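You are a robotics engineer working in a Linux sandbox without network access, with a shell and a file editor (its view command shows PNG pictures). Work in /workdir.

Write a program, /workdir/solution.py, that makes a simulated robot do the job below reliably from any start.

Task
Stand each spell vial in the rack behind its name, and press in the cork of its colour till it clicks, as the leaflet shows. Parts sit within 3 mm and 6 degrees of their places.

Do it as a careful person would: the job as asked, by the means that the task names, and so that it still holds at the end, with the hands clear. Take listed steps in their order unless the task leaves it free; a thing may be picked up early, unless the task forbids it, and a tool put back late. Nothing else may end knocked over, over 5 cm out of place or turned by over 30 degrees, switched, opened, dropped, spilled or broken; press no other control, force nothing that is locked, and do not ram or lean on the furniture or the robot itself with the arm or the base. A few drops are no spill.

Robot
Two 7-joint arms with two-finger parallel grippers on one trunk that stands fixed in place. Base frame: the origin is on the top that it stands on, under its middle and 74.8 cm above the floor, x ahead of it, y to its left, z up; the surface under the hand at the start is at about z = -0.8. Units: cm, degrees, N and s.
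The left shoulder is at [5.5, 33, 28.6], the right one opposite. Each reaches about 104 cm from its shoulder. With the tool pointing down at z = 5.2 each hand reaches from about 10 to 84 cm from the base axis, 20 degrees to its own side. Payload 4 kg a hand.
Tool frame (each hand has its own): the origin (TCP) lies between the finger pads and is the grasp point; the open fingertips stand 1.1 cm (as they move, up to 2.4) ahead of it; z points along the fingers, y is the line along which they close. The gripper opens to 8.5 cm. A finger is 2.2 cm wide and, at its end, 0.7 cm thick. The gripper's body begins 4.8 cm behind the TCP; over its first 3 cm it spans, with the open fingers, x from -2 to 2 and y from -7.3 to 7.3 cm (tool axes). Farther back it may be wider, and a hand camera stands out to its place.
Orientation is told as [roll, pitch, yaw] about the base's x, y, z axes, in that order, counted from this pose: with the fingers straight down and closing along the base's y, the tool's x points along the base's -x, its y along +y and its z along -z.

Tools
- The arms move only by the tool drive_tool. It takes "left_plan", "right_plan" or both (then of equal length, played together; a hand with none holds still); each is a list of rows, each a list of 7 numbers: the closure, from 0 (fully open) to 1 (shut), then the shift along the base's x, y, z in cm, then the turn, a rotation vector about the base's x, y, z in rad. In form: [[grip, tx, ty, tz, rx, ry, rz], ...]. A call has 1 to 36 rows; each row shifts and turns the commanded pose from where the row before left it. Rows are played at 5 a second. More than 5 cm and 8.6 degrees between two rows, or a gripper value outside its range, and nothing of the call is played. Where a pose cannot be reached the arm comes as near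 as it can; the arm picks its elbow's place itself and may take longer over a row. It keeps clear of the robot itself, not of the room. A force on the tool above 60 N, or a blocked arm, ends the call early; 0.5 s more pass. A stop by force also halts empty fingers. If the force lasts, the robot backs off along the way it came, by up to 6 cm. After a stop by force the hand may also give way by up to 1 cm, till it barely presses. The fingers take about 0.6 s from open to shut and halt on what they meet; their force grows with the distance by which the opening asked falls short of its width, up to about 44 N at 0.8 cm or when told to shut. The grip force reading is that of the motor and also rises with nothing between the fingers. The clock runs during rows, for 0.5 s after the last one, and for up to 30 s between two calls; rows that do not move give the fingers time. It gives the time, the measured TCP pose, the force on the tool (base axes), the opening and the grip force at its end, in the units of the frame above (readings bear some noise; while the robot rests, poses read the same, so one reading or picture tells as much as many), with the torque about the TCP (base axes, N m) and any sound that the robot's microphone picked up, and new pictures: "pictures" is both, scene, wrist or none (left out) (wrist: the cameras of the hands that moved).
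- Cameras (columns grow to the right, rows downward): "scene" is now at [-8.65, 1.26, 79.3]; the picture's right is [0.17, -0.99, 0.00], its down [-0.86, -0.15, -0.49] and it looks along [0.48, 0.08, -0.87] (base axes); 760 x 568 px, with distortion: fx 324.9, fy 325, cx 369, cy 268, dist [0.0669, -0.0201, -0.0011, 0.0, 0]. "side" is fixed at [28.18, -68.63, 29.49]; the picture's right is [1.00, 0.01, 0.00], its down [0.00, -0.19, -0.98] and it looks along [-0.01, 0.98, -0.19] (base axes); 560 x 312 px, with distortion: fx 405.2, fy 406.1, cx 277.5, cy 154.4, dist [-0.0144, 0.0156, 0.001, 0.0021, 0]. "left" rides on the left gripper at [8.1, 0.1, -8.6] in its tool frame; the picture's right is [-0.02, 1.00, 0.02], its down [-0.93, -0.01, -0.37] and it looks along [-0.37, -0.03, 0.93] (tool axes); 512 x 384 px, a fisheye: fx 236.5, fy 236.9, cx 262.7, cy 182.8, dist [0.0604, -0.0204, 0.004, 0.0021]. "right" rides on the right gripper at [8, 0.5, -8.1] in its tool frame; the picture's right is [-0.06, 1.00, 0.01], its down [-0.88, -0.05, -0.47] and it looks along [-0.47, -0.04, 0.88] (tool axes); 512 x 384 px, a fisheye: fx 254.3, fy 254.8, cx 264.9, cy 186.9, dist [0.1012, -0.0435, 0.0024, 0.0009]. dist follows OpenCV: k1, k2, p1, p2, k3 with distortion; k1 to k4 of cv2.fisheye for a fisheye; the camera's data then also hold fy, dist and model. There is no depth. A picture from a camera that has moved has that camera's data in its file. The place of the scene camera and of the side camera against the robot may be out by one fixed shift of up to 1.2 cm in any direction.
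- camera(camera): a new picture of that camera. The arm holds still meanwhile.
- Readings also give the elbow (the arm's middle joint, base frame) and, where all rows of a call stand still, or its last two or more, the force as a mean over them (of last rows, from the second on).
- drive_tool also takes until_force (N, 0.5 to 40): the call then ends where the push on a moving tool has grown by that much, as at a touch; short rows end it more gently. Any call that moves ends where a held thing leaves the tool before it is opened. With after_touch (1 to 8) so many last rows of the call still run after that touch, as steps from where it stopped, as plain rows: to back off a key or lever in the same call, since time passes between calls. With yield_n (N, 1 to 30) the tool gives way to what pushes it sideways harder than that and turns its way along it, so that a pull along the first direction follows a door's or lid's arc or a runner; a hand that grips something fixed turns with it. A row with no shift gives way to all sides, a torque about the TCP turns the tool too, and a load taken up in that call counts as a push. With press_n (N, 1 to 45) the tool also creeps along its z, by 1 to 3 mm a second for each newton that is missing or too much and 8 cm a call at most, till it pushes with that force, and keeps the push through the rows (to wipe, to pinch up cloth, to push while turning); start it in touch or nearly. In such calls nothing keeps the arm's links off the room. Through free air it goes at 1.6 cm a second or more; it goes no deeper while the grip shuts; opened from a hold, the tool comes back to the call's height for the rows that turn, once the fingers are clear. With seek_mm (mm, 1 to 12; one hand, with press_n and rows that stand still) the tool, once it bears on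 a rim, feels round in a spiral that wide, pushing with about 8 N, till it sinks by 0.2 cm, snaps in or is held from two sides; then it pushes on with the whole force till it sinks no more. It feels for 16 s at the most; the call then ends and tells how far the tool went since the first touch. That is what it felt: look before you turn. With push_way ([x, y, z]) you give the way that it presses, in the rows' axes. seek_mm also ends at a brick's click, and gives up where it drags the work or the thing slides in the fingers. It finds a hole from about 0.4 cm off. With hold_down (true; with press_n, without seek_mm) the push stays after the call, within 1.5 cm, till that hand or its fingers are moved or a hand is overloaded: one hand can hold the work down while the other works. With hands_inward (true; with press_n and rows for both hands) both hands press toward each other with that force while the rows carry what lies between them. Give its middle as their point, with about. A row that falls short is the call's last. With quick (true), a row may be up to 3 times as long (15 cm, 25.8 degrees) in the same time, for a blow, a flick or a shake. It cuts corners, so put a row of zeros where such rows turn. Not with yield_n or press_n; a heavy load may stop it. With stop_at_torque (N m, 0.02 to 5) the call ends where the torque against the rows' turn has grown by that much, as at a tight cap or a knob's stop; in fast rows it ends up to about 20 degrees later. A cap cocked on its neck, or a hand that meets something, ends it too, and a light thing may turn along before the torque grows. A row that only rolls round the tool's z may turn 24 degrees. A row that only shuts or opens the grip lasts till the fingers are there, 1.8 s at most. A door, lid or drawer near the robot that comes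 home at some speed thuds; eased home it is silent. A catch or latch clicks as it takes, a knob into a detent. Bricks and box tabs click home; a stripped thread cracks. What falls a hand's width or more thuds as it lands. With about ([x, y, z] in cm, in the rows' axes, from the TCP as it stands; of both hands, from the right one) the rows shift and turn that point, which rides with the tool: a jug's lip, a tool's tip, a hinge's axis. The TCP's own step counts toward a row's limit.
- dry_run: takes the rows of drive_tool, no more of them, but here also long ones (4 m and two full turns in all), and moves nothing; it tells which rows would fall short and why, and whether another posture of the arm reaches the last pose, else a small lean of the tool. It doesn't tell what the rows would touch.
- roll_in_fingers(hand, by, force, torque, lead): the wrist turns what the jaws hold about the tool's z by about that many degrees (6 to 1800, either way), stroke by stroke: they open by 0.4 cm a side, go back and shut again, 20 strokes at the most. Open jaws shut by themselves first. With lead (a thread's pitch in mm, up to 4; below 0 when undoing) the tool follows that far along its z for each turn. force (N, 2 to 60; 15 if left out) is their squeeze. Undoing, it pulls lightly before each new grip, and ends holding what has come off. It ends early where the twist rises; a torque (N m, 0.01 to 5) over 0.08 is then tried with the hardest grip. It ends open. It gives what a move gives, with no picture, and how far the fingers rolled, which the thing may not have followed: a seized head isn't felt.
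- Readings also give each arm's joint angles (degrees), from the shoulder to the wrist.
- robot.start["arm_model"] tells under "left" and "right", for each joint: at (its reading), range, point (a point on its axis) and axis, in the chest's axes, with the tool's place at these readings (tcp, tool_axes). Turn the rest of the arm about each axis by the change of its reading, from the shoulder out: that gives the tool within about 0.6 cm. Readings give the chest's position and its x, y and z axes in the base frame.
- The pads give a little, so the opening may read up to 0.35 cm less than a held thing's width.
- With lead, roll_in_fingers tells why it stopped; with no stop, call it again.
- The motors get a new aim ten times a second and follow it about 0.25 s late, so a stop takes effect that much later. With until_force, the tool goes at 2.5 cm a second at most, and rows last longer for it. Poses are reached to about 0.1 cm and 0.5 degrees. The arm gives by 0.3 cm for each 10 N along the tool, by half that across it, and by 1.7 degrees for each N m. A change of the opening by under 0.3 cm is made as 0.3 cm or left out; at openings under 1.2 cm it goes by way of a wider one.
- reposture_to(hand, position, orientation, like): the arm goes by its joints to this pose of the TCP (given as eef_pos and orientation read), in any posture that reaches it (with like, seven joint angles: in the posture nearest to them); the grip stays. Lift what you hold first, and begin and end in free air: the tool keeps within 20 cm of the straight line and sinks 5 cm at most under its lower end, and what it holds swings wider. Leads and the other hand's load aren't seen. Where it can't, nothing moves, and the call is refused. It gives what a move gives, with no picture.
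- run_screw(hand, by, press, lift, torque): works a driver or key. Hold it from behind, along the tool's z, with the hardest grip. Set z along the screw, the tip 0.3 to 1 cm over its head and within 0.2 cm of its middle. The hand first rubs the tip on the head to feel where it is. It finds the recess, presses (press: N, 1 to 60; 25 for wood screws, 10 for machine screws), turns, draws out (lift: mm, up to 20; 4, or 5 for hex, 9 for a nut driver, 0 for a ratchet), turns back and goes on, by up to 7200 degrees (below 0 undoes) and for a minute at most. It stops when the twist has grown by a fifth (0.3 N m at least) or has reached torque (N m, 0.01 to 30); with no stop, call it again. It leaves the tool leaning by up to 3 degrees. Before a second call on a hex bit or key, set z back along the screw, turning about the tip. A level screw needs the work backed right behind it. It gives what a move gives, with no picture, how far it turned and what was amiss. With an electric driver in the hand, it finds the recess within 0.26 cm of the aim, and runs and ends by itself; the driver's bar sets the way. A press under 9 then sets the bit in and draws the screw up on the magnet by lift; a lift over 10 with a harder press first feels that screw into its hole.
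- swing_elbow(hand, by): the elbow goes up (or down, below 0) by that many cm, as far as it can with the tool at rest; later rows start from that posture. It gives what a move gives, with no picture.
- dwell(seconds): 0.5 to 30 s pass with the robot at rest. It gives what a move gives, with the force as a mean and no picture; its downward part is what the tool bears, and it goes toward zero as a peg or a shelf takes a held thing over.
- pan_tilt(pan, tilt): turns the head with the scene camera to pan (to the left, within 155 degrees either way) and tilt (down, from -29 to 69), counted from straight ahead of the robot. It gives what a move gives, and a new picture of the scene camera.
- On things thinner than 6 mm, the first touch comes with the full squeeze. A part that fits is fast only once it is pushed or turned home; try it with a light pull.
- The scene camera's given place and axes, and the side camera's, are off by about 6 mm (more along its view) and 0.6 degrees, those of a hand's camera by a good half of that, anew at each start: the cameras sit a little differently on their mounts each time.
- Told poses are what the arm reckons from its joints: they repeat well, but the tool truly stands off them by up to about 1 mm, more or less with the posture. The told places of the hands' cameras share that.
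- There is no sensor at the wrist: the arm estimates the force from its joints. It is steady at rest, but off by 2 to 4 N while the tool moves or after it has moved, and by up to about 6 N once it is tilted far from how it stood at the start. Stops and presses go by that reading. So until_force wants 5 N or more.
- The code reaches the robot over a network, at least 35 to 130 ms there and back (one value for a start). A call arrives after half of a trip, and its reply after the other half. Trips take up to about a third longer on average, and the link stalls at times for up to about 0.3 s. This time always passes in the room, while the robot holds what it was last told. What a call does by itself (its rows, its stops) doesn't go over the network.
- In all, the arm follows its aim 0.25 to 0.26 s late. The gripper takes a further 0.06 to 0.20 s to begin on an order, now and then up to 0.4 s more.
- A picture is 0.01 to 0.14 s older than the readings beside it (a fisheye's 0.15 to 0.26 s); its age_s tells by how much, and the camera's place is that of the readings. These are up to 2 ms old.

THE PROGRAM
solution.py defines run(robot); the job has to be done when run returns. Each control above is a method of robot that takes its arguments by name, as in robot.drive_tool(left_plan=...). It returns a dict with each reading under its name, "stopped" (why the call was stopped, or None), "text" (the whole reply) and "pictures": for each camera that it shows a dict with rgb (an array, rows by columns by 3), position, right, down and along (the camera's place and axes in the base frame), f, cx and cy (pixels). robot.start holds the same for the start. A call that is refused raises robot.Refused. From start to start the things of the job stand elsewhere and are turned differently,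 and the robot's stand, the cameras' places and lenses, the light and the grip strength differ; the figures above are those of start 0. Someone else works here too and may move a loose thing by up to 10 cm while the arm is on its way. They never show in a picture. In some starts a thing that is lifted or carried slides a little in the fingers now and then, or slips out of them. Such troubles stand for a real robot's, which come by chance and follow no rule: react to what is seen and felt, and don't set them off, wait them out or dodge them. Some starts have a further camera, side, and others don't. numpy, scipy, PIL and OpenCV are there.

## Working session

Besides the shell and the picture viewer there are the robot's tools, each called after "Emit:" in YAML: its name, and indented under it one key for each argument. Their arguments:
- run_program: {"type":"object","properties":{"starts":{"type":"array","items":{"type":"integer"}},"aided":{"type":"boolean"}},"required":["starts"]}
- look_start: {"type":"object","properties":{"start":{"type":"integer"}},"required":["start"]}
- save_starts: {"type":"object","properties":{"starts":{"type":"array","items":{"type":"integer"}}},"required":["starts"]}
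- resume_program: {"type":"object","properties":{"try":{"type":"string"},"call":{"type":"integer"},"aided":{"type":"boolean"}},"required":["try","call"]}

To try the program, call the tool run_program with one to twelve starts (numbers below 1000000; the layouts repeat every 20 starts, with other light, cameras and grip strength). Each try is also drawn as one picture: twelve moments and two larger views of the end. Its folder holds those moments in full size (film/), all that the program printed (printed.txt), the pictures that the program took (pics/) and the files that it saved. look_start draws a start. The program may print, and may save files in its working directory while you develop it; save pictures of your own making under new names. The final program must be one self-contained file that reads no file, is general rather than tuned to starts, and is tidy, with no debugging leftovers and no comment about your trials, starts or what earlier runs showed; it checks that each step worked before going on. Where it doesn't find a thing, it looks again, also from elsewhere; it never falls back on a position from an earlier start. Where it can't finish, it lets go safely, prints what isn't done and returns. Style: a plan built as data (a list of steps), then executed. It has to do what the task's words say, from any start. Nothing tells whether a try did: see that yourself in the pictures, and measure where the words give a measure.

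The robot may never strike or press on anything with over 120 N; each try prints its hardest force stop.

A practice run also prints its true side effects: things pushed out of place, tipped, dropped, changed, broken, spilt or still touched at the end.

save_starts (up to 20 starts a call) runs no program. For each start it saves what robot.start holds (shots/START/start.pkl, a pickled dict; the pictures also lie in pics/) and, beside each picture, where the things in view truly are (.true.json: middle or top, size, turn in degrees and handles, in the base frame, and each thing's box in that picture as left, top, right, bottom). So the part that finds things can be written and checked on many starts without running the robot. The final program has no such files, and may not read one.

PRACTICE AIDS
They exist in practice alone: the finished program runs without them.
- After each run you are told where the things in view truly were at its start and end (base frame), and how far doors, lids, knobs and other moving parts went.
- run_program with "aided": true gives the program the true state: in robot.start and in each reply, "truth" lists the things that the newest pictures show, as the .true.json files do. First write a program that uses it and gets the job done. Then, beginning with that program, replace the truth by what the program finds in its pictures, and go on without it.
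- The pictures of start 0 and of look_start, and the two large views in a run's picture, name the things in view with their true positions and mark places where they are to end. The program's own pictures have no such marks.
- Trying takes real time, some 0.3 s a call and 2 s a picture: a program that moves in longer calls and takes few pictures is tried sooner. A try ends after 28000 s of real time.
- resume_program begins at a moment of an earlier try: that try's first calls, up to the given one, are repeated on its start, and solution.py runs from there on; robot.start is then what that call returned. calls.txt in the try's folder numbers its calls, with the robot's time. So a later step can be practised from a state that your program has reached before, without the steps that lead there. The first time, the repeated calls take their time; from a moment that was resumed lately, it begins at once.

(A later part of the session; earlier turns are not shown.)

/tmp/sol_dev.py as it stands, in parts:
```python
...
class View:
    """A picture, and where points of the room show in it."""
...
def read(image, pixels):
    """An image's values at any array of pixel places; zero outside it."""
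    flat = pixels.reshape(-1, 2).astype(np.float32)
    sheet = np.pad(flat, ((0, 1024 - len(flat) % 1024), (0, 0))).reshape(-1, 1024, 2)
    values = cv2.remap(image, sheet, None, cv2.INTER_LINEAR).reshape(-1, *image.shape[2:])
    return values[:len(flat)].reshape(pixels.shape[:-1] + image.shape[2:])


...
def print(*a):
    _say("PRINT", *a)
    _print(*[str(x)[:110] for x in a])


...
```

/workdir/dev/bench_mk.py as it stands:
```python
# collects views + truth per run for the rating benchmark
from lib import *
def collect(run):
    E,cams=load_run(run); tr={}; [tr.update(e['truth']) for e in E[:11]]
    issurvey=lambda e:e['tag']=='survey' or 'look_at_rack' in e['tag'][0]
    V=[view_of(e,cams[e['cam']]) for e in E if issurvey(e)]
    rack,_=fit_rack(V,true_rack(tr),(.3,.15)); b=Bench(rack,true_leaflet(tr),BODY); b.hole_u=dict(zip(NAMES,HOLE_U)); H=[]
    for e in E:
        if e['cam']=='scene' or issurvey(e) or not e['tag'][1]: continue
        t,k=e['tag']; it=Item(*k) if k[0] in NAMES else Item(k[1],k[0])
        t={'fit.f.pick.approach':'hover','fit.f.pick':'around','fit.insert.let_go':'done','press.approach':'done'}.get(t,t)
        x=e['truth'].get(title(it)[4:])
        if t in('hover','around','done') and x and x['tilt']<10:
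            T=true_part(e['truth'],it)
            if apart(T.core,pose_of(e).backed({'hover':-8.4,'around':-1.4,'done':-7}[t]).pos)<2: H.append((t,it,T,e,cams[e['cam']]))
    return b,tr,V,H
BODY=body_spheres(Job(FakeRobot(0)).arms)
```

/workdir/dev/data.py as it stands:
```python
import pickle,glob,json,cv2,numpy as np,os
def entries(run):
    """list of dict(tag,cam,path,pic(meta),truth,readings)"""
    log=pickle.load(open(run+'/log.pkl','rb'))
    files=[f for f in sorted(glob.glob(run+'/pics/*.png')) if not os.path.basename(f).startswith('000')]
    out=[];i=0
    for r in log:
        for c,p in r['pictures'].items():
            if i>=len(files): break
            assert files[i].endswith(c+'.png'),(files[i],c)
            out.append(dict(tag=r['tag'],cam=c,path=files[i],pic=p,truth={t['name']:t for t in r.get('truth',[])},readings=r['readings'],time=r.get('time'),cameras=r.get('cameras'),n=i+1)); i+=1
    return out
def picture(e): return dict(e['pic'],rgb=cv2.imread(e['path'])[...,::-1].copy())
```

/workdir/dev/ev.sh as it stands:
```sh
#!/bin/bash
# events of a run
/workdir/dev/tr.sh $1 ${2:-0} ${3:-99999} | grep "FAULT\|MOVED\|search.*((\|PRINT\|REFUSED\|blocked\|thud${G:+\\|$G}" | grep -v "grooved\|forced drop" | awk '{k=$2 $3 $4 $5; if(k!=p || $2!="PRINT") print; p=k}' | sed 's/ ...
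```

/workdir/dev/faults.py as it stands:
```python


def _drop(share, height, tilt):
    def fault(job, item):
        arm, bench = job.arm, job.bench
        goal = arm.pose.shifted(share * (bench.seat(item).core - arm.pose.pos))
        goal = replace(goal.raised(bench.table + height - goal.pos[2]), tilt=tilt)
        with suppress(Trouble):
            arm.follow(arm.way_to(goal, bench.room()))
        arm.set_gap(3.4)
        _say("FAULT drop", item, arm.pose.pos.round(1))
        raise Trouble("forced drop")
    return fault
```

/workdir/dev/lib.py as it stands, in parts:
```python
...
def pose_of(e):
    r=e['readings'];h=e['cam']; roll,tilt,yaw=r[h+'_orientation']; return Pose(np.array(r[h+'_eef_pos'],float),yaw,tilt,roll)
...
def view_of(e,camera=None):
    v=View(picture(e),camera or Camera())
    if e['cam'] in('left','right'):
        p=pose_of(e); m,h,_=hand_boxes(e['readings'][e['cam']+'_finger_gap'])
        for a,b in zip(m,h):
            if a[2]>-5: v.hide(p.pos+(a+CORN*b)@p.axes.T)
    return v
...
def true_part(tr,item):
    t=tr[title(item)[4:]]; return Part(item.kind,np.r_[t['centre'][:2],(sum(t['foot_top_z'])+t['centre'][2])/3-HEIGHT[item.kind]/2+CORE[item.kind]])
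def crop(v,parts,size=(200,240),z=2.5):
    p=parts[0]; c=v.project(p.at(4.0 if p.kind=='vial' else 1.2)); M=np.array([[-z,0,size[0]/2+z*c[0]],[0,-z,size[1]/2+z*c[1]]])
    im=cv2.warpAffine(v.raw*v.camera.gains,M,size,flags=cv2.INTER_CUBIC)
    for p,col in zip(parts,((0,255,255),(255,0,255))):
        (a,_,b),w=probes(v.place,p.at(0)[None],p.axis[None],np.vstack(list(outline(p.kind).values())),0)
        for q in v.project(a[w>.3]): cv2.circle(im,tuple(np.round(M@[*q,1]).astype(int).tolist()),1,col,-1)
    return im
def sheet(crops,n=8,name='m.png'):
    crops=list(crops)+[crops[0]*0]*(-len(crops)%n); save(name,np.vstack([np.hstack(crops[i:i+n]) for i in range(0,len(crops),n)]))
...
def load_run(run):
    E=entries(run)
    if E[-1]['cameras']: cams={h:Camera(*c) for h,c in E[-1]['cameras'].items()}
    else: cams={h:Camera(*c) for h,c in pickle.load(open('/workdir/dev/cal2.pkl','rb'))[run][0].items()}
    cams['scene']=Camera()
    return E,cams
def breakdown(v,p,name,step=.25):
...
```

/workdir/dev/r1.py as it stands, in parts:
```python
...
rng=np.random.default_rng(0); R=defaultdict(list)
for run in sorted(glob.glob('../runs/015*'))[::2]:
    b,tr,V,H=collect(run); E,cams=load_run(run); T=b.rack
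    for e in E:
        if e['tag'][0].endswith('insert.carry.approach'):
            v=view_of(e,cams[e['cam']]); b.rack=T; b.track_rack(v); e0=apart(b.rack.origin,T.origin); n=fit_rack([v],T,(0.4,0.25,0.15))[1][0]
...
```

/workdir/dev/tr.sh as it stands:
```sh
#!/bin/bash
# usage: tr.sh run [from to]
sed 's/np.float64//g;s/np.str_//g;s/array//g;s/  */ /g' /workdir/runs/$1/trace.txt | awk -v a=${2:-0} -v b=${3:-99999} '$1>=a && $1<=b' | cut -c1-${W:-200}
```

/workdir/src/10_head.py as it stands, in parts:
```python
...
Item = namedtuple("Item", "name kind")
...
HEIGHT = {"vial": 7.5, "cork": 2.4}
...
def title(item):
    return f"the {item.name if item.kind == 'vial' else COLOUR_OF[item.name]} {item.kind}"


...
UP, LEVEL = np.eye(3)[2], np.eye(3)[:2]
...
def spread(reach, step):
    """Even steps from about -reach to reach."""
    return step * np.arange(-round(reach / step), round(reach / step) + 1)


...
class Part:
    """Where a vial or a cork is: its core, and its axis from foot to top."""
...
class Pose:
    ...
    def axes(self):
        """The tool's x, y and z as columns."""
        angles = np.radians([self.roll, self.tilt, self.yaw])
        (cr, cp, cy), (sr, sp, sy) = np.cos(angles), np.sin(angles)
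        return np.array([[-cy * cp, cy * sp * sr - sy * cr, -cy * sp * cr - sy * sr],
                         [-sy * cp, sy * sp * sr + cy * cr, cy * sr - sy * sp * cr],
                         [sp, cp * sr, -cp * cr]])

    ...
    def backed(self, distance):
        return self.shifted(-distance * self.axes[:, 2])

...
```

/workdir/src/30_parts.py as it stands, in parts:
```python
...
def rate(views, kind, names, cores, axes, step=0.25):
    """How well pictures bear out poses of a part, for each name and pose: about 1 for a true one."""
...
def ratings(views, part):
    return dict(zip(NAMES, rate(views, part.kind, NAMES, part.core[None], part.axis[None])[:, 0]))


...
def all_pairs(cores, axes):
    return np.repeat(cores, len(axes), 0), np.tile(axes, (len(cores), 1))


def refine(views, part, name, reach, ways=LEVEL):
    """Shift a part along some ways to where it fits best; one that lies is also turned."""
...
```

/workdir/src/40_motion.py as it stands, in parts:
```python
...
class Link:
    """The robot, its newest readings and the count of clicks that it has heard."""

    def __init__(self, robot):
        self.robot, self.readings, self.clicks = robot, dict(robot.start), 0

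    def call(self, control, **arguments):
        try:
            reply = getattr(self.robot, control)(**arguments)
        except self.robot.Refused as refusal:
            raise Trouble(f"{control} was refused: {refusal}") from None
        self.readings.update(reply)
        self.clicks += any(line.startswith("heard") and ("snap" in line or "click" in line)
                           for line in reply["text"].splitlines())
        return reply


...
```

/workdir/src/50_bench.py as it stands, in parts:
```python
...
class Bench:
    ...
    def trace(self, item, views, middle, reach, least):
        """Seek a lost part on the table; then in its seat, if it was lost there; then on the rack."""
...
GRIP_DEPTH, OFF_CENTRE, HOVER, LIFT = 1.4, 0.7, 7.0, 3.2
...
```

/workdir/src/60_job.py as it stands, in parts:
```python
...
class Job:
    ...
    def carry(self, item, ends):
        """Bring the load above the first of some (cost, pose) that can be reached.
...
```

```bash
cd /workdir && cat > /tmp/f.py <<'EOF'
_FAULTS={("sage","vial"): _drop(.35,14,20),("marigold","vial"): _drop(.3,13,-20),("salt","cork"): _drop(.75,14,0),("rose","cork"): _drop(.5,13,10),("lavender","cork"): _drop(.5,14,0)}
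EOF
cat src/[1-6]*.py dev/faults.py /tmp/f.py dev/harness.py > solution.py && python -c "import solution"
```

```text
(no output)
```

Emit:
run_program:
  starts: [33,82,84,91,97,99]
  aided: true

```text
start 33: the program ran to its end; ended at 1855 s after 776 calls; force stops 0; side effects: none; picture: runs/016_start33/film.png
truly, at the start (base frame, cm): salt vial middle [23.4, 20.4, 3.6], turned -68.0 degrees; ash vial middle [36.9, -34.4, 3.6], turned -130.0 degrees; sage vial middle [22.4, 31.6, 3.6], turned -155.0 degrees; rose vial middle [28.8, -30.1, 3.6], turned -75.0 degrees; lavender vial middle [34.8, 19.9, 3.6], turned -98.0 degrees; marigold vial middle [22.2, -26.2, 3.6], turned 83.0 degrees; black cork middle [21.0, -6.1, 1.0], turned -94.0 degrees; white cork middle [25.0, 1.4, 1.0], turned -1.0 degrees; green cork middle [21.6, -15.4, 1.0], turned -92.0 degrees; red cork middle [23.3, 9.6, 1.0], turned -130.0 degrees; purple cork middle [42.2, 0.0, 1.0], turned -112.0 degrees; yellow cork middle [40.3, -18.3, 1.0], turned 84.0 degrees; leaflet middle [57.1, -6.9, 13.1], turned -100.0 degrees; vial rack middle [32.2, -3.3, 1.6], turned -102.0 degrees; votive candle middle [28.7, -53.6, 1.6], turned -80.0 degrees
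truly, at the end (base frame, cm): salt vial middle [36.3, 8.5, 4.6], turned -72.0 degrees; ash vial middle [35.3, 3.7, 4.6], turned -162.0 degrees; sage vial middle [34.3, -1.2, 4.6], turned 2.0 degrees; rose vial middle [33.2, -6.1, 4.6], turned -18.0 degrees; lavender vial middle [32.2, -11.1, 4.6], turned -66.0 degrees; marigold vial middle [31.1, -15.9, 4.6], turned 165.0 degrees; black cork middle [36.3, 8.5, 8.4], turned 85.0 degrees; white cork middle [35.3, 3.7, 8.4], turned 42.0 degrees; green cork middle [34.3, -1.2, 8.4], turned -43.0 degrees; red cork middle [33.2, -6.1, 8.4], turned -73.0 degrees; purple cork middle [32.2, -11.1, 8.4], turned 131.0 degrees; yellow cork middle [31.1, -15.9, 8.4], turned 139.0 degrees
fit: forced drop
fit: forced drop
fit: forced drop
fit: there is no room for the fingers at the black cork
fit: forced drop
fit: forced drop
All vials stand corked in the rack.

start 82: the program ran to its end; ended at 2453 s after 1200 calls; force stops 0; side effects: none; picture: runs/016_start82/film.png
truly, at the start (base frame, cm): salt vial middle [9.3, 20.2, 3.0], turned -99.0 degrees; ash vial middle [41.2, -22.0, 3.0], turned -67.0 degrees; sage vial middle [29.8, 30.6, 3.0], turned -135.0 degrees; rose vial middle [18.5, -25.9, 3.0], turned -56.0 degrees; lavender vial middle [20.1, 24.6, 3.0], turned 100.0 degrees; marigold vial middle [41.6, -16.2, 3.0], turned -75.0 degrees; black cork middle [14.2, -2.6, 0.5], turned 15.0 degrees; white cork middle [15.6, 16.4, 0.5], turned -81.0 degrees; green cork middle [27.7, -23.2, 0.5], turned -114.0 degrees; red cork middle [21.2, 0.5, 0.5], turned -101.0 degrees; purple cork middle [40.1, 5.2, 0.5], turned -84.0 degrees; yellow cork middle [37.9, -2.9, 0.5], turned -54.0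 degrees; leaflet middle [54.0, 10.0, 12.5], turned -91.0 degrees; vial rack middle [30.0, 1.9, 1.1], turned -92.0 degrees; votive candle middle [41.7, -51.8, 1.0], turned -136.0 degrees; candle cup middle [25.0, -48.5, 0.5], turned -103.0 degrees
truly, at the end (base frame, cm): salt vial middle [32.1, 14.4, 4.0], turned -155.0 degrees; ash vial middle [31.9, 9.4, 4.0], turned -71.0 degrees; sage vial middle [31.8, 4.4, 4.0], turned -65.0 degrees; rose vial middle [31.6, -0.5, 4.0], turned 53.0 degrees; lavender vial middle [31.4, -5.6, 4.0], turned 16.0 degrees; marigold vial middle [31.7, -12.4, 4.1], turned -163.0 degrees; black cork middle [32.1, 14.4, 7.9], turned 180.0 degrees; white cork middle [31.9, 9.4, 7.9], turned -137.0 degrees; green cork middle [31.8, 4.4, 7.9], turned -76.0 degrees; red cork middle [32.1, -0.5, 8.8], turned -82.0 degrees; purple cork middle [31.4, -5.6, 7.9], turned 156.0 degrees; yellow cork middle [17.0, 2.2, 0.5], turned 146.0 degrees
fit: forced drop
fit: no arm has a clear way there
fit: no arm has a clear way there
fit: no arm has a clear way there
fit: no arm has a clear way there
fit: no arm has a clear way there
fit: forced drop
fit: the marigold vial is not to be found
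fit: forced drop
fit: the fingers missed the black cork
fit: forced drop
press: the red cork did not click
press: the red cork did not click
press: the red cork did not click
press: the red cork did not click
press: the red cork did not click
press: the red cork did not click
fit: forced drop
press: the red cork did not click
press: the red cork did not click
press: the red cork did not click
press: the red cork did not click
press: the red cork did not click
press: the red cork did not click
fit: the yellow cork does not go into its place
fit: the yellow cork does not go into its place
fit: the yellow cork does not go into its place
fit: the yellow cork does not go into its place
fit: the yellow cork does not go into its place
fit: the yellow cork does not go into its place
Not done: the yellow cork is not in its place; the red cork has not clicked; the yellow cork has not clicked

start 84: the program ran to its end; ended at 2833 s after 1003 calls; force stops 0; side effects: none; picture: runs/016_start84/film.png
truly, at the start (base frame, cm): salt vial middle [6.4, 22.3, 3.5], turned -53.0 degrees; ash vial middle [27.9, -22.8, 3.5], turned -79.0 degrees; sage vial middle [14.0, 31.5, 3.5], turned 15.0 degrees; rose vial middle [18.7, -16.3, 3.5], turned -116.0 degrees; lavender vial middle [28.0, 26.7, 3.5], turned -134.0 degrees; marigold vial middle [37.9, -15.8, 3.5], turned -104.0 degrees; black cork middle [15.9, 7.8, 1.0], turned -93.0 degrees; white cork middle [20.4, 25.9, 1.0], turned -162.0 degrees; green cork middle [11.4, -4.3, 1.0], turned -58.0 degrees; red cork middle [13.5, 16.9, 1.0], turned -115.0 degrees; purple cork middle [36.7, 4.2, 1.0], turned -54.0 degrees; yellow cork middle [35.8, -4.0, 1.0], turned -51.0 degrees; leaflet middle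 [53.1, 4.9, 13.0], turned -90.0 degrees; vial rack middle [26.9, 6.2, 1.6], turned -92.0 degrees
truly, at the end (base frame, cm): salt vial middle [29.1, 18.6, 4.5], turned -101.0 degrees; ash vial middle [28.8, 13.7, 4.5], turned -23.0 degrees; sage vial middle [21.0, 16.8, 3.1], turned 164.0 degrees; rose vial middle [28.4, 3.7, 4.5], turned -117.0 degrees; lavender vial middle [28.2, -1.3, 4.5], turned 158.0 degrees; marigold vial middle [27.9, -6.3, 4.5], turned -43.0 degrees; black cork middle [29.1, 18.6, 8.4], turned 143.0 degrees; white cork middle [28.8, 13.7, 8.4], turned -127.0 degrees; green cork middle [11.4, -4.3, 1.0], turned -58.0 degrees; red cork middle [28.4, 3.7, 8.4], turned -174.0 degrees; purple cork middle [28.2, -1.3, 8.4], turned 9.0 degrees; yellow cork middle [27.9, -6.3, 8.4], turned -19.0 degrees
fit: forced drop
fit: the sage vial is not to be found
fit: forced drop
fit: forced drop
fit: the right arm fell short of its goal
fit: there is no room for the fingers at the black cork
fit: there is no room for the fingers at the black cork
fit: the fingers missed the black cork
fit: there is no room for the fingers at the white cork
fit: the white cork is not where it was
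fit: forced drop
fit: forced drop
fit: the sage vial is not where it was
fit: the sage vial is not to be found
Not done: the sage vial is not in its place; the green cork is not in its place; the green cork has not clicke

start 91: the program ran to its end; ended at 1795 s after 827 calls; force stops 0; side effects: none; picture: runs/016_start91/film.png
truly, at the start (base frame, cm): salt vial middle [26.1, 41.9, 3.4], turned 177.0 degrees; ash vial middle [40.7, -1.4, 3.4], turned -83.0 degrees; sage vial middle [32.0, 41.3, 3.4], turned 144.0 degrees; rose vial middle [14.7, 0.5, 3.4], turned -118.0 degrees; lavender vial middle [44.3, 41.7, 3.4], turned 117.0 degrees; marigold vial middle [47.6, -3.4, 3.4], turned -102.0 degrees; black cork middle [17.1, 18.6, 0.9], turned -55.0 degrees; white cork middle [21.9, 20.1, 0.9], turned -113.0 degrees; green cork middle [19.8, 11.5, 0.9], turned -130.0 degrees; red cork middle [25.6, 26.2, 0.9], turned -128.0 degrees; purple cork middle [41.1, 35.8, 0.9], turned 1.0 degrees; yellow cork middle [43.3, 4.4, 0.9], turned -101.0 degrees; vial rack middle [33.9, 16.6, 1.5], turned -95.0 degrees; leaflet middle [61.6, 23.5, 12.9], turned -92.0 degrees
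truly, at the end (base frame, cm): salt vial middle [36.7, 29.0, 4.4], turned -123.0 degrees; ash vial middle [36.2, 24.0, 4.4], turned -14.0 degrees; sage vial middle [35.8, 19.0, 4.4], turned -155.0 degrees; rose vial middle [35.3, 14.0, 4.4], turned -169.0 degrees; lavender vial middle [34.8, 9.0, 4.4], turned -159.0 degrees; marigold vial middle [34.4, 4.0, 4.4], turned -36.0 degrees; black cork middle [32.0, 28.0, 4.5], turned -34.0 degrees; white cork middle [36.2, 24.0, 8.3], turned -151.0 degrees; green cork middle [35.8, 19.0, 8.3], turned 177.0 degrees; red cork middle [35.3, 14.0, 8.3], turned 28.0 degrees; purple cork middle [34.8, 9.0, 8.3], turned 29.0 degrees; yellow cork middle [34.4, 4.0, 8.3], turned -163.0 degrees
fit: forced drop
fit: the sage vial is not where it was
fit: forced drop
fit: forced drop
fit: the black cork does not lie as it seemed to
fit: there is no room for the fingers at the black cork
fit: no arm has a clear way there
fit: no arm has a clear way there
fit: no arm has a clear way there
fit: forced drop
fit: forced drop
fit: no arm has a clear way there
fit: no arm has a clear way there
fit: no arm has a clear way there
fit: no arm has a clear way there
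fit: no arm has a clear way there
fit: no arm has a clear way there
Not done: the black cork is not in its place; the black cork has not clicked

start 97: the program ran to its end; ended at 1936 s after 880 calls; force stops 0; side effects: none; picture: runs/016_start97/film.png
truly, at the start (base frame, cm): salt vial middle [19.2, 27.4, 2.8], turned -97.0 degrees; ash vial middle [38.8, -26.2, 2.8], turned -110.0 degrees; sage vial middle [28.7, 24.9, 2.8], turned 128.0 degrees; rose vial middle [25.6, -23.7, 2.8], turned -52.0 degrees; lavender vial middle [48.6, 25.5, 2.8], turned -88.0 degrees; marigold vial middle [34.5, -16.7, 2.8], turned -150.0 degrees; black cork middle [20.6, -1.7, 0.3], turned -111.0 degrees; white cork middle [19.3, 8.7, 0.3], turned -106.0 degrees; green cork middle [24.9, -4.3, 0.3], turned -43.0 degrees; red cork middle [28.0, 16.5, 0.3], turned 125.0 degrees; purple cork middle [45.8, 15.2, 0.3], turned -102.0 degrees; yellow cork middle [46.2, 3.0, 0.3], turned -114.0 degrees; leaflet middle [60.0, -2.1, 12.3], turned -99.0 degrees; vial rack middle [36.2, 4.1, 0.9], turned -94.0 degrees; votive candle middle [41.0, -45.6, 0.8], turned -70.0 degrees
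truly, at the end (base frame, cm): salt vial middle [38.7, 16.5, 3.8], turned 159.0 degrees; ash vial middle [38.3, 11.4, 3.8], turned -144.0 degrees; sage vial middle [38.0, 6.5, 3.8], turned -82.0 degrees; rose vial middle [37.6, 1.5, 3.8], turned 9.0 degrees; lavender vial middle [37.3, -3.5, 3.8], turned -51.0 degrees; marigold vial middle [37.0, -8.4, 3.8], turned 7.0 degrees; black cork middle [38.7, 16.5, 7.7], turned 31.0 degrees; white cork middle [38.3, 11.4, 7.7], turned -159.0 degrees; green cork middle [38.0, 6.5, 7.7], turned -87.0 degrees; red cork middle [37.6, 1.5, 7.7], turned -113.0 degrees; purple cork middle [37.3, -3.5, 7.7], turned -154.0 degrees; yellow cork middle [37.0, -8.4, 7.7], turned -173.0 degrees
fit: forced drop
fit: forced drop
fit: there is no room for the fingers at the marigold vial
fit: the marigold vial is not where it was
fit: forced drop
fit: the black cork does not go into its place
fit: forced drop
fit: forced drop
fit: the purple cork is askew in the fingers
fit: the purple cork is askew in the fingers
fit: the purple cork is askew in the fingers
fit: the purple cork does not lie as it seemed to
All vials stand corked in the rack.

start 99: the program ran to its end; ended at 2135 s after 981 calls; force stops 0; side effects: none; picture: runs/016_start99/film.png
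truly, at the start (base frame, cm): salt vial middle [9.7, 19.2, 3.2], turned -128.0 degrees; ash vial middle [38.0, -20.6, 3.2], turned -77.0 degrees; sage vial middle [23.1, 28.4, 3.2], turned -135.0 degrees; rose vial middle [21.7, -14.2, 3.2], turned -32.0 degrees; lavender vial middle [32.5, 35.5, 3.2], turned -88.0 degrees; marigold vial middle [46.7, -9.4, 3.2], turned 142.0 degrees; black cork middle [28.7, -3.3, 0.7], turned -47.0 degrees; white cork middle [18.9, 19.5, 0.7], turned -79.0 degrees; green cork middle [15.4, 0.0, 0.7], turned -99.0 degrees; red cork middle [24.6, 9.6, 0.7], turned -95.0 degrees; purple cork middle [47.3, 17.1, 0.7], turned 123.0 degrees; yellow cork middle [49.1, 6.8, 0.7], turned 64.0 degrees; leaflet middle [62.7, 2.0, 12.7], turned -83.0 degrees; vial rack middle [36.8, 6.9, 1.3], turned -81.0 degrees; candle cup middle [44.7, -41.3, 0.7], turned -83.0 degrees; votive candle middle [55.7, -39.7, 1.2], turned -40.0 degrees
truly, at the end (base frame, cm): salt vial middle [36.5, 19.4, 4.2], turned 134.0 degrees; ash vial middle [37.3, 14.5, 4.2], turned -110.0 degrees; sage vial middle [38.0, 9.5, 4.2], turned 88.0 degrees; rose vial middle [38.8, 4.7, 4.2], turned -28.0 degrees; lavender vial middle [39.6, -0.3, 4.2], turned 44.0 degrees; marigold vial middle [40.4, -5.3, 4.2], turned 178.0 degrees; black cork middle [36.5, 19.4, 8.1], turned 114.0 degrees; white cork middle [37.3, 14.5, 8.1], turned 126.0 degrees; green cork middle [38.0, 9.5, 8.1], turned -86.0 degrees; red cork middle [38.8, 4.7, 8.1], turned 49.0 degrees; purple cork middle [39.6, -0.3, 8.1], turned 133.0 degrees; yellow cork middle [40.4, -5.3, 8.1], turned 116.0 degrees
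fit: forced drop
fit: no arm has a clear way there
fit: no arm has a clear way there
fit: no arm has a clear way there
fit: no arm has a clear way there
fit: no arm has a clear way there
fit: forced drop
fit: forced drop
fit: there is no room for the fingers at the black cork
fit: the fingers missed the black cork
fit: the fingers missed the black cork
fit: the black cork does not go into its place
fit: the black cork does not go into its place
fit: forced drop
fit: the red cork is not where it was
fit: forced drop
fit: the black cork is not where it was
All vials stand corked in the rack.
```

```bash
cd /workdir && dev/ev.sh 016_start82 | cut -c1-120 | grep -v "marigold cork\|yellow cork" | head -50
```

```text
 197.1 FAULT drop sage vial [30.5 21.5 13.4]
 215.0 search sage vial 1.9s [21.2, 21.4, 0.6], 90, -178, 0.92, err [0.15 0.12 0.06] tilt 90
 215.0 PRINT fit: no arm has a clear way there
 342.5 FAULT drop marigold vial [ 38.6 -14.5 12.2]
 510.8 PRINT fit: the marigold vial is not to be found
 567.4 FAULT drop salt cork [27.6 10.2 13.3]
 590.6 search salt cork 4.4s [26.3, 12.7, 4.4], 65, -163, 0.89, err [-1.67 4.14 0.03] tilt 65
 632.3 PRINT fit: the fingers missed the black cork
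 637.6 MOVED black cork [28.4, 8.7, 4.1] -> [28.8, 8.1, 4.2] tilt 90 
 643.5 search salt cork 4.1s [29.4, 7.7, 4.4], 65, -45, 0.98, err [ 0.23 -0.07 -0.07] tilt 90
 744.1 search salt cork 5.8s [ 8.7, 12.4, 0.6], 90, 130, 0.89, err [-0.03 -0.03 0.01] tilt 90
 845.1 search salt cork 5.5s [ 8.1, 11.6, 0.8], 65, -29, 1.01, err [0.08 0.04 0.03] tilt 65
 916.9 search salt cork 5.4s [11.1, 8.3, 1.1], 0, 0, 0.94, err [0.07 0.1 0.01] tilt 0
1019.0 FAULT drop rose cork [26.5 0. 12.3]
1062.3 search rose cork 5.3s [23.6, 0.1, 1.1], 0, 0, 0.93, err [-0.38 0.12 -0.09] tilt 90
1130.2 PRINT press: the red cork did not click
1234.6 drive_tool f [heard: thud]
1234.6 FAULT drop lavender cork [35.9 -0.1 13.3]
1395.3 search marigold vial 12.7s [ 35.9, -13.7, 4.5], 0, 0, 0.89, err [-0.7 0.08 0.76] tilt 56
1420.5 search lavender cork 10.1s [35.4, -2.9, 0.6], 90, -94, 0.62, err [-0.01 0.16 0.01] tilt 90
1488.3 search lavender cork 3.8s [16.9, 9.1, 0.6], 90, 151, 0.93, err [0.06 0.07 0.01] tilt 90
1569.0 search lavender cork 3.5s [11. , 14.3, 1.1], 0, 0, 1.01, err [0.02 0.04 0.01] tilt 0
1682.4 search sage vial 1.8s [14.2, 8.6, 0.6], 90, -30, 1.01, err [0.05 0.12 0.06] tilt 90
1741.5 search sage vial 1.7s [14.3, 8.6, 4.5], 0, 0, 1.05, err [0.07 0.07 0.06] tilt 0
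1870.2 PRINT press: the red cork did not click
```

```bash
cd /workdir && dev/ev.sh 016_start84 | cut -c1-120 | grep -i "sage\|black\|salt\|white\|ash\|short" | head -34; echo; dev/ev.sh 016_start91 | cut -c1-120 | grep -i "sage\|black\|salt" | head -20
```

```text
 232.3 FAULT drop sage vial [22. 16.3 14.6]
 482.8 PRINT fit: the sage vial is not to be found
 867.7 FAULT drop salt cork [25.8 15.9 13.6]
 904.1 search salt cork 3.9s [26.4, 19.1, 5.1], 0, 0, 0.87, err [ 0.33 1.59 -0.18] tilt 90
 954.6 PRINT fit: the right arm fell short of its goal
1227.3 search salt cork 14.4s [26.9, 13.7, 4.6], 90, -163, 0.45, err [13.22 7.05 3.52] tilt 90
1283.9 PRINT fit: there is no room for the fingers at the black cork
1317.4 PRINT fit: the fingers missed the black cork
1662.8 search salt cork 25.6s [14.2, 7.3, 1. ], 90, 89, 0.73, err [-0.03 -0.02 -0.08] tilt 90
1809.5 search salt cork 5.9s [ 5.2, 15.8, 1.2], 65, 178, 1.0, err [ 0.04 0.02 -0.07] tilt 65
1904.5 search salt cork 5.8s [16.8, 6.7, 1.5], 0, 0, 0.84, err [ 0.03 -0.06 -0.08] tilt 0
1956.5 PRINT fit: there is no room for the fingers at the white cork
1967.9 PRINT fit: the white cork is not where it was
2008.1 search ash cork 5.7s [20.4, 25.8, 1.5], 0, 0, 0.95, err [ 0.04 -0.12 -0.08] tilt 0
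2560.2 search sage vial 4.9s [22.5, 16.7, 4.9], 0, 0, 0.53, err [ 1.47 -0.09 0.37] tilt 130
2576.2 PRINT fit: the sage vial is not where it was
2833.2 PRINT Not done: the sage vial is not in its place; the green cork is not in its place; the green cork has not cli

 244.8 FAULT drop sage vial [33.6 33.4 13.6]
 396.6 search sage vial 4.8s [33.4, 19.2, 8.5], 0, 0, 0.78, err [ 1.01 -18.36 6.1 ] tilt 90
 410.4 PRINT fit: the sage vial is not where it was
 421.4 search sage vial 1.7s [32.5, 39.2, 0.9], 90, 90, 0.84, err [0.07 0.15 0. ] tilt 90
 514.2 search sage vial 1.7s [ 6. , 15.5, 0.9], 90, -178, 0.91, err [-0.07 0.01 0. ] tilt 90
 610.4 search sage vial 1.5s [ 8.9, 11.5, 4.9], 0, 0, 0.95, err [0.01 0.04 0. ] tilt 0
 854.7 FAULT drop salt cork [31.8 26.4 13.6]
 913.8 search salt cork 4.3s [34.3, 25.7, 4.6], 90, -167, 0.88, err [ 2.8 -2.13 0.05] tilt 65
 927.6 PRINT fit: the black cork does not lie as it seemed to
 932.7 PRINT fit: there is no room for the fingers at the black cork
1795.3 PRINT Not done: the black cork is not in its place; the black cork has not clicked
```

```bash
cd /workdir/dev && cat > h1.py <<'EOF'
# in-hand check: upright hypothesis against turned ones, on the views above the seat
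from bench_mk import *
R=[]; crops=[]
for run in sum((sorted(glob.glob('../runs/'+a)) for a in sys.argv[1:]),[]):
    E,cams=load_run(run)
    for e in E:
        if e['tag'][0].endswith('insert.carry.approach'):
            it=Item(*e['tag'][1]); t=e['truth'].get(title(it)[4:])
            if e['readings'][e['cam']+'_finger_gap']<2: continue
            v=View(picture(e),cams[e['cam']]); P=pose_of(e); held=Part(it.kind,P.backed(-GRIP_DEPTH).pos); most=.4*HEIGHT[it.kind]; ways=P.axes.T[::2]
            slid=refine([v],replace(held,core=held.core-most/2*UP),it.name,most/2,UP[None])
            up=max(ratings([v],p)[it.name] for p in (held,slid)); up2=max(up,ratings([v],refine([v],slid,it.name,.6,ways))[it.name])
            turns=np.arange(40,321,20); axes=Rotation.from_rotvec(np.outer(turns,P.axes[:,1]),degrees=True).apply(UP)
            cores,ax=all_pairs(held.core+np.array(list(itertools.product(spread(.9,.15),repeat=2)))@ways,axes); s=rate([v],it.kind,[it.name],cores,ax)[0]; k=s.argmax()
            tilt=t['tilt'] if t else -1; R.append((it.kind,tilt,up,up2,s[k]))
            if tilt>10 or s[k]>1.0*up2 or up2<.5: print(run[-11:],e['n'],*it,'tilt',tilt,'up %.2f %.2f turned %.2f'%(up,up2,s[k]),turns[k%len(turns)],'hand tilt %.0f'%P.tilt); crops.append(crop(v,[slid,Part(it.kind,cores[k],ax[k])],(150,180),1.3))
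for k in('vial','cork'):
    a=np.array([r[1:] for r in R if r[0]==k and r[1]<=10]); print(k,len(a),'up',np.percentile(a[:,1],[0,5,50]).round(2),'up2',np.percentile(a[:,2],[0,5,50]).round(2),'ratio',np.percentile(a[:,3]/a[:,2],[50,95,100]).round(2))
sheet(crops[:24],8)
EOF
python h1.py '015*' '016*' | tail -32
```

```text
015_start78 19 ash vial tilt 0 up 0.56 0.57 turned 0.99 160 hand tilt 0
015_start78 24 sage vial tilt 0 up 0.85 0.86 turned 1.21 320 hand tilt 15
015_start78 34 lavender vial tilt 0 up 0.97 0.97 turned 1.02 160 hand tilt 0
015_start78 39 marigold vial tilt 0 up 0.95 0.95 turned 1.12 320 hand tilt 0
015_start78 44 salt cork tilt 0 up 1.12 1.12 turned 1.21 320 hand tilt 0
015_start78 50 ash cork tilt 0 up 0.63 0.72 turned 0.95 320 hand tilt -0
015_start78 56 sage cork tilt 0 up 0.88 0.88 turned 0.98 280 hand tilt -0
015_start78 67 rose cork tilt 0 up 0.77 0.77 turned 0.80 280 hand tilt 0
015_start78 79 marigold cork tilt 0 up 0.86 0.86 turned 0.89 240 hand tilt -0
015_start79 14 salt vial tilt 1 up 0.88 0.92 turned 1.11 40 hand tilt 0
015_start79 19 ash vial tilt 0 up 0.58 0.58 turned 0.98 200 hand tilt 0
015_start79 24 sage vial tilt 0 up 0.82 0.85 turned 0.87 320 hand tilt -0
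015_start79 34 lavender vial tilt 0 up 0.76 0.91 turned 1.12 320 hand tilt 15
015_start79 39 marigold vial tilt 0 up 0.97 0.97 turned 1.06 320 hand tilt 0
015_start79 44 salt cork tilt 0 up 1.03 1.07 turned 1.19 320 hand tilt 0
015_start79 50 ash cork tilt 0 up 0.75 0.82 turned 0.98 40 hand tilt 0
015_start79 56 sage cork tilt 0 up 0.85 0.86 turned 1.01 320 hand tilt 0
015_start79 62 rose cork tilt 0 up 0.73 0.73 turned 0.95 320 hand tilt -0
015_start79 68 lavender cork tilt 1 up 0.80 0.80 turned 0.97 320 hand tilt -0
015_start79 74 marigold cork tilt 0 up 0.60 0.73 turned 0.91 320 hand tilt 0
016_start33 14 salt vial tilt 1 up 1.04 1.04 turned 1.25 320 hand tilt 0
016_start33 19 ash vial tilt 0 up 0.74 0.75 turned 1.31 160 hand tilt -0
016_start33 46 sage vial tilt 0 up 0.83 0.83 turned 1.27 160 hand tilt 0
016_start33 51 rose vial tilt 0 up 0.90 0.90 turned 1.03 320 hand tilt 0
016_start33 56 lavender vial tilt 1 up 0.98 0.98 turned 1.11 320 hand tilt -0
016_start33 84 marigold vial tilt 0 up 0.93 1.02 turned 1.02 320 hand tilt -0
016_start33 115 salt cork tilt 0 up 1.09 1.09 turned 1.19 320 hand tilt -0
016_start33 121 ash cork tilt 0 up 0.80 0.86 turned 1.07 320 hand tilt 0
016_start33 127 sage cork tilt 1 up 0.76 0.77 turned 0.92 320 hand tilt -0
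016_start33 153 rose cork tilt 0 up 0.66 0.67 turned 0.93 220 hand tilt -0
016_start33 168 lavender cork tilt 1 up 0.43 0.83 turned 1.00 320 hand tilt -0
016_start33 174 marigold cork tilt 0 up 1.05 1.05 turned 1.15 280 hand tilt 0Traceback (most recent call last):
  File "/workdir/dev/h1.py", line 5, in <module>
    E,cams=load_run(run)
           ~~~~~~~~^^^^^
  File "/workdir/dev/lib.py", line 34, in load_run
    E=entries(run)
  File "/workdir/dev/data.py", line 10, in entries
    assert files[i].endswith(c+'.png'),(files[i],c)
           ~~~~~~~~~~~~~~~~~^^^^^^^^^^
AssertionError: ('../runs/016_start82/pics/1002_left.png', 'right')
```

View /workdir/pics/m.png

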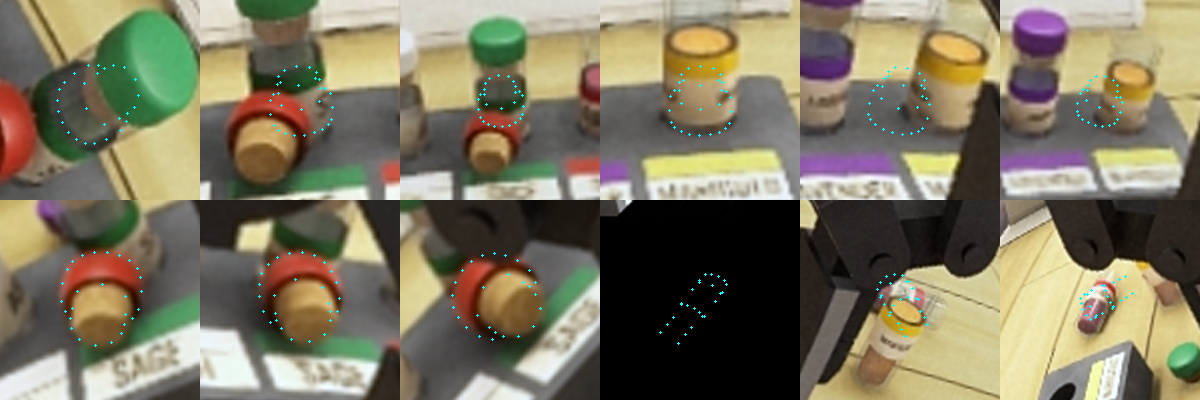

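```bash
cd /workdir/dev && sed -i "s|sorted(glob.glob(run+'/pics/\*.png'))|sorted(glob.glob(run+'/pics/*.png'),key=lambda f:int(os.path.basename(f).split('_')[0]))|" data.py && cat > t1.py <<'EOF'
import glob,re,sys,numpy as np
from collections import defaultdict
D=defaultdict(list)
for run in sum((sorted(glob.glob('../runs/'+a)) for a in sys.argv[1:]),[]):
    L=open(run+'/trace.txt').read().split('\n'); it=None; last=None; slide=0; seated=0; seek=0
    for l in L:
        w=l.split()
        if len(w)<2: continue
        if w[1]=='picked': it=w[2:4]; seated=0; seek=0
        if w[1]=='load': slide=float(w[4])
        if 'felt' in l or 'seek' in l or 'spiral' in l: seek=1
        if w[1]=='touch':
            h=float(w[5])
            if seated>=2: D['press'].append((h-1,run[-11:],w[0],it[0],w[2])); seated=1
            else: last=h-.8
        if w[1]=='seated':
            if not seated: D[it[1]].append((last,run[-11:],w[0],it[0],'slide',slide,'seek',seek,'score',w[3],'tilt',w[-1]))
            D['score '+it[1]].append((float(w[3]),run[-11:],w[0],it[0],'tilt',w[-1])); seated+=1
for k,a in D.items():
    h=np.array([x[0] for x in a]); print(k,len(a),np.percentile(h,[0,5,50,90,95,100]).round(2))
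    a.sort(key=lambda x:x[0]); seen=set()
    for x in (a[:6] if 'score' in k else a[:1]+a[::-1][:20]):
        if (x[1],x[3]) not in seen and len(seen)<8: print('    %.2f'%x[0],*x[1:])
        seen.add((x[1],x[3]))
EOF
python t1.py '01[12356]*'; W=160 ./tr.sh 016_start82 1095 1131; W=160 ./tr.sh 016_start82 1765 1830 | head -12
```

```text
vial 161 [-0.06 -0.03  0.    0.15  2.42  5.06]
    -0.06 /012_start9 264.7 rose slide 0.0 seek 0 score 0.98 tilt 0
    5.06 015_start72 186.8 ash slide 2.63 seek 0 score 1.10 tilt 0
    2.58 011_start25 278.4 lavender slide 0.0 seek 0 score 0.91 tilt 0
    2.50 015_start79 336.3 marigold slide 0.0 seek 0 score 1.05 tilt 0
    2.49 015_start67 201.8 ash slide 2.13 seek 0 score 0.98 tilt 0
    2.46 015_start61 201.2 sage slide 0.0 seek 0 score 0.75 tilt 0
    2.46 015_start60 168.3 salt slide 0.0 seek 0 score 0.95 tilt 0
    2.43 016_start91 640.8 sage slide 0.0 seek 0 score 0.74 tilt 0
score vial 161 [0.46 0.74 0.96 1.09 1.11 1.22]
    0.46 016_start82 1798.4 marigold tilt 90
    0.48 015_start72 211.0 sage tilt 0
    0.66 015_start70 229.4 sage tilt 0
    0.68 015_start64 300.0 sage tilt 0
    0.69 016_start91 185.3 salt tilt 0
    0.70 016_start82 1772.8 sage tilt 0
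cork 154 [0.11 0.13 0.21 0.32 0.36 1.09]
    0.11 015_start60 615.7 marigold slide 0.0 seek 0 score 1.07 tilt 0
    1.09 015_start67 395.5 salt slide 0.0 seek 0 score 0.96 tilt 0
    1.06 015_start71 529.1 sage slide 0.0 seek 0 score 0.88 tilt 0
    0.99 016_start82 1111.8 rose slide 0.85 seek 0 score 1.06 tilt 83
    0.94 /012_start9 1877.3 marigold slide 0.0 seek 0 score 0.87 tilt 0
    0.41 015_start71 642.1 lavender slide 0.0 seek 0 score 0.91 tilt 0
    0.37 015_start79 362.1 salt slide 0.0 seek 0 score 1.06 tilt 0
    0.37 015_start74 463.4 sage slide 0.0 seek 0 score 0.97 tilt 0
score cork 319 [0.69 0.84 0.99 1.11 1.13 1.17]
    0.69 015_start70 352.8 salt tilt 0
    0.71 015_start79 497.6 rose tilt 0
    0.75 015_start79 571.9 marigold tilt 0
    0.77 /012_start9 362.6 salt tilt 0
    0.78 011_start28 1322.3 marigold tilt 0
press 165 [-0.03  0.07  0.15  0.22  1.02  1.12]
    -0.03 015_start77 438.4 sage True
    1.12 016_start82 1118.9 rose True
    1.03 016_start82 1948.7 sage True
    0.29 015_start71 686.9 marigold True
    0.29 015_start71 438.9 salt True
    0.27 015_start71 651.5 lavender True
    0.23 /012_start9 548.1 rose True
    0.22 015_start79 462.1 sage True
1108.5 drive_tool fit.insert ['the right tool went since the first touch: [-0.69, -0.26, -0.01]']
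1111.8 seated 108 1.06 err [-0.56 -0.06 -0.89] tilt 83
1113.2 swing_elbow press.approach.use ['right hand out of reach, approached as far as the arm can: row 1']
1115.2 seated 109 1.07 err [-0.52 -0.06 -0.89] tilt 83
1118.9 touch True above end 2.12 [-1.3, 0.6, 1.3]
1130.2 PRINT press: the red cork did not click
1766.3 load 165 slide 0.00 err [-0.05 0.05 0.05] tilt 1 gap 2.49
1770.1 touch True above end 0.76 [0.0, 1.1, 1.7]
1772.8 seated 166 0.70 err [-0.01 0.03 0.06] tilt 0
1778.0 confirm 167 marigold vial 0.56 err [-1.49 0.11 0.76] tilt 57
1783.0 confirm 168 marigold vial 0.49 err [-1.45 0.3 0.76] tilt 57
1785.7 picked marigold vial right [ 35.1 -13.7 9.2] -8 0 gap 2.43 q [ 23. 26. -14. 122. 12. 33. 127.]
1789.8 load 169 slide 0.00 err [-0.43 1.56 0.75] tilt 56 gap 2.43
1792.3 load 170 slide 0.00 err [-0.34 1.64 0.7 ] tilt 56 gap 2.43
1795.7 touch True above end 1.59 [-0.6, 2.5, -0.7]
1798.4 seated 171 0.46 err [-0.49 1.83 -0.04] tilt 90
1804.7 fold right (0.0, 85.0, 108.0) [ 37. 0. -3. 85. -0. 108. 130.]
1808.6 fold right (0.0, 12.0, 110.0) [ 36. 1. -4. 10. 1. 111. 130.]
```

```bash
cd /workdir/dev && for a in "015_start72 170 212" "015_start79 322 337" "015_start61 188 202" "015_start60 155 169" "015_start67 383 396"; do set -- $a; echo == $1; W=150 ./tr.sh $1 $2 $3 | grep -v "fold\|confirm"; done; python - <<'EOF'
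from lib import *
E,cams=load_run('../runs/015_start72'); crops=[]
for e in E:
    if 196<e['time']<212 or 172<e['time']<188:
        it=Item(*e['tag'][1]); v=view_of(e,cams[e['cam']]); T=true_part(e['truth'],it); crops.append(crop(v,[T],(170,220),1.3))
print(breakdown(v,T,it.name)); sheet(crops,8)
EOF
```

```text
== 015_start72
 171.2 load 19 slide 2.59 err [ 0.03 -0.09 2.44] tilt 2 gap 2.45
 173.2 load 20 slide 2.63 err [ 0.1 -0.12 2.47] tilt 2 gap 2.45
 175.4 touch True above end 5.86 [-0.5, -0.2, 0.3]
 183.9 drive_tool fit.insert ['the right tool went since the first touch: [-0.05, -0.3, -2.61]', 'stopped in row 3 (right hand): it sank and bears aga
 186.8 seated 21 1.10 err [ 0.09 -0.07 -0.03] tilt 0
 197.9 picked sage vial right [24.8 40.4 9.3] -64 25 gap 2.48 q [ 69. 61. 1. 50. -24. 53. 60.]
 202.0 load 24 slide 0.00 err [ 0.02 -0.01 0.12] tilt 1 gap 2.48
 204.5 load 25 slide 0.00 err [ 0.05 -0.01 0.12] tilt 1 gap 2.48
 208.3 touch True above end 0.94 [-1.3, -0.7, 0.8]
 211.0 seated 26 0.48 err [ 0.05 -0.03 -0.03] tilt 0
== 015_start79
 324.5 load 39 slide 0.00 err [ 0.04 0.02 -0.05] tilt 0 gap 2.48
 327.2 load 40 slide 0.00 err [-0.04 0.08 -0.06] tilt 0 gap 2.48
 329.3 touch True above end 3.30 [1.0, 2.5, 0.1]
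 333.4 drive_tool fit.insert ['the left tool went since the first touch: [-0.01, 0.0, -2.51]', 'stopped in row 3 (left hand): it sank and bears again,
 336.3 seated 41 1.05 err [-0.04 0.04 -0.06] tilt 0
== 015_start61
 190.5 load 24 slide 0.00 err [ 0.03 -0.09 0.09] tilt 1 gap 2.48
 193.0 load 25 slide 0.00 err [-0. -0.09 0.03] tilt 0 gap 2.48
 195.0 touch True above end 3.26 [1.1, -0.5, 0.3]
 198.6 drive_tool fit.insert ['the right tool went since the first touch: [0.06, 0.01, -2.48]', 'stopped in row 3 (right hand): it sank and bears agai
 201.2 seated 26 0.75 err [ 0.04 -0.1 0.05] tilt 0
== 015_start60
 155.3 load 15 slide 0.00 err [ 0.06 -0.01 0.07] tilt 0 gap 2.48
 157.6 touch True above end 3.26 [-0.3, 0.2, -1.5]
 165.5 drive_tool fit.insert ['the right tool went since the first touch: [-0.09, -0.23, 0.02]', 'stopped in row 3 (right hand): it sank and bears aga
 168.3 seated 16 0.95 err [-0.01 0.05 0.04] tilt 0
== 015_start67
 392.1 drive_tool fit.insert ['the left tool went since the first touch: [0.17, -0.16, 0.01]']
 395.5 seated 46 0.96 err [ 0.04 -0.04 -0.18] tilt 0
ring w9 c0.17 l0.57 [90 89 84]/[86 85 83] | powder top w8 c0.59 l0.81 [119 130  81]/[94 93 88]
```

View /workdir/pics/m.png

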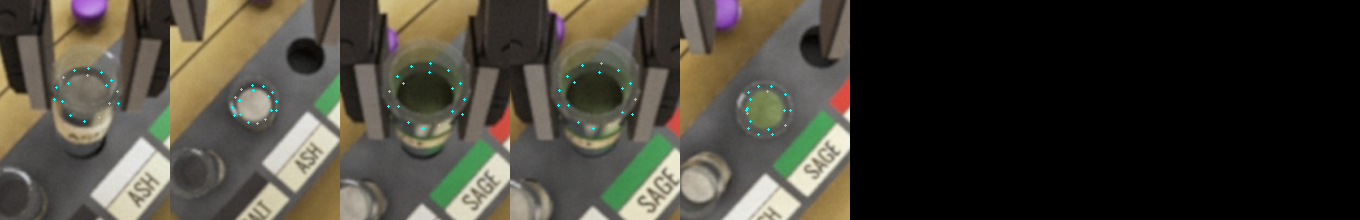

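```bash
cd /workdir/dev && W=210 ./tr.sh 016_start84 904 985 | grep -v "fold\|None"; echo; W=170 ./tr.sh 016_start84 1940 2020 | grep -v "fold\|None"; echo; for r in ../runs/01[56]*; do grep -h "swing_elbow\|out of reach" $r/trace.txt; done | sed 's/^ *[0-9.]* *//; s/[0-9.-]\+/N/g' | awk '{$2="";print}' | cut -c1-150 | sort | uniq -c | sort -rn | head -8
```

```text
 904.1 search salt cork 3.9s (([26.4, 19.1, 5.1]), 0, 0, (0.87), 'err [ 0.33 1.59 -0.18] tilt 90')
 917.2 swing_elbow fit.f.pick.approach ['right hand out of reach, approached as far as the arm can: row 1']
 919.4 confirm 72 salt cork 0.92 err [ 0.07 0.91 -0.18] tilt 90
 926.1 confirm 73 salt cork 0.73 err [-0.04 1.02 -0.08] tilt 90
 928.8 picked salt cork right [26.2 18.4 9.7] -16 0 gap 2.4 q [ 60. 46. -15. 80. 12. 56. 86.]
 931.7 load 74 slide 0.00 err [-0.14 0.09 -0.1 ] tilt 89 gap 2.4
 934.3 load 75 slide 0.00 err [-0.17 0.02 -0.18] tilt 89 gap 2.4
 936.4 touch True above end 1.89 [0.3, -0.1, 1.1]
 953.6 drive_tool fit.insert ['the right tool went since the first touch: [-0.56, -0.08, 0.06]']
 954.6 PRINT fit: the right arm fell short of its goal
 960.4 load 76 slide 0.00 err [-0.18 -0.06 -0.11] tilt 89 gap 2.4
 964.6 touch True above end 0.81 [-0.5, 0.8, 0.6]
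 978.6 swing_elbow fit.find.look_at.approach ['right hand out of reach, approached as far as the arm can: row 1']
 981.7 swing_elbow fit.find.look_at.approach ['right hand out of reach, approached as far as the arm can: row 1']

1943.6 touch True above end 1.16 [-0.9, 1.7, 2.0]
1949.7 drive_tool press ['heard: snap']
1953.4 swing_elbow fit.f.pick.approach.use ['right hand out of reach, approached as far as the arm can: row 1']
1956.5 confirm 125 ash cork 0.53 err [ 1.34 -9.17 -0.08] tilt 0
1956.5 PRINT fit: there is no room for the fingers at the white cork
1962.0 confirm 126 ash cork 0.61 err [ 1.23 -9.25 -0.08] tilt 0
1967.9 PRINT fit: the white cork is not where it was
1979.7 swing_elbow fit.find.look_at.approach ['right hand out of reach, approached as far as the arm can: row 1']
1983.1 swing_elbow fit.find.look_at.approach ['right hand out of reach, approached as far as the arm can: row 1']
1993.9 swing_elbow fit.find.look_at.approach ['right hand out of reach, approached as far as the arm can: row 1']
1997.2 swing_elbow fit.find.look_at.approach ['right hand out of reach, approached as far as the arm can: row 1']
2008.1 search ash cork 5.7s (([20.4, 25.8, 1.5]), 0, 0, (0.95), 'err [ 0.04 -0.12 -0.08] tilt 0')
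2018.6 confirm 131 ash cork 1.03 err [ 0.05 0.01 -0.08] tilt 0

    302 swing_elbow  ['right hand out of reach, approached as far as the arm can: row N']
    262 swing_elbow  ['left hand out of reach, approached as far as the arm can: row N']
      1 swing_elbow  ['left hand out of reach, approached as far as the arm can: row N', 'the left upper arm leant on something, up to N N']
      1 drive_tool  ['left hand out of reach, approached as far as the arm can: row N (row N: joint N at its end (N is at the shoulder); short by N cm and N d
```

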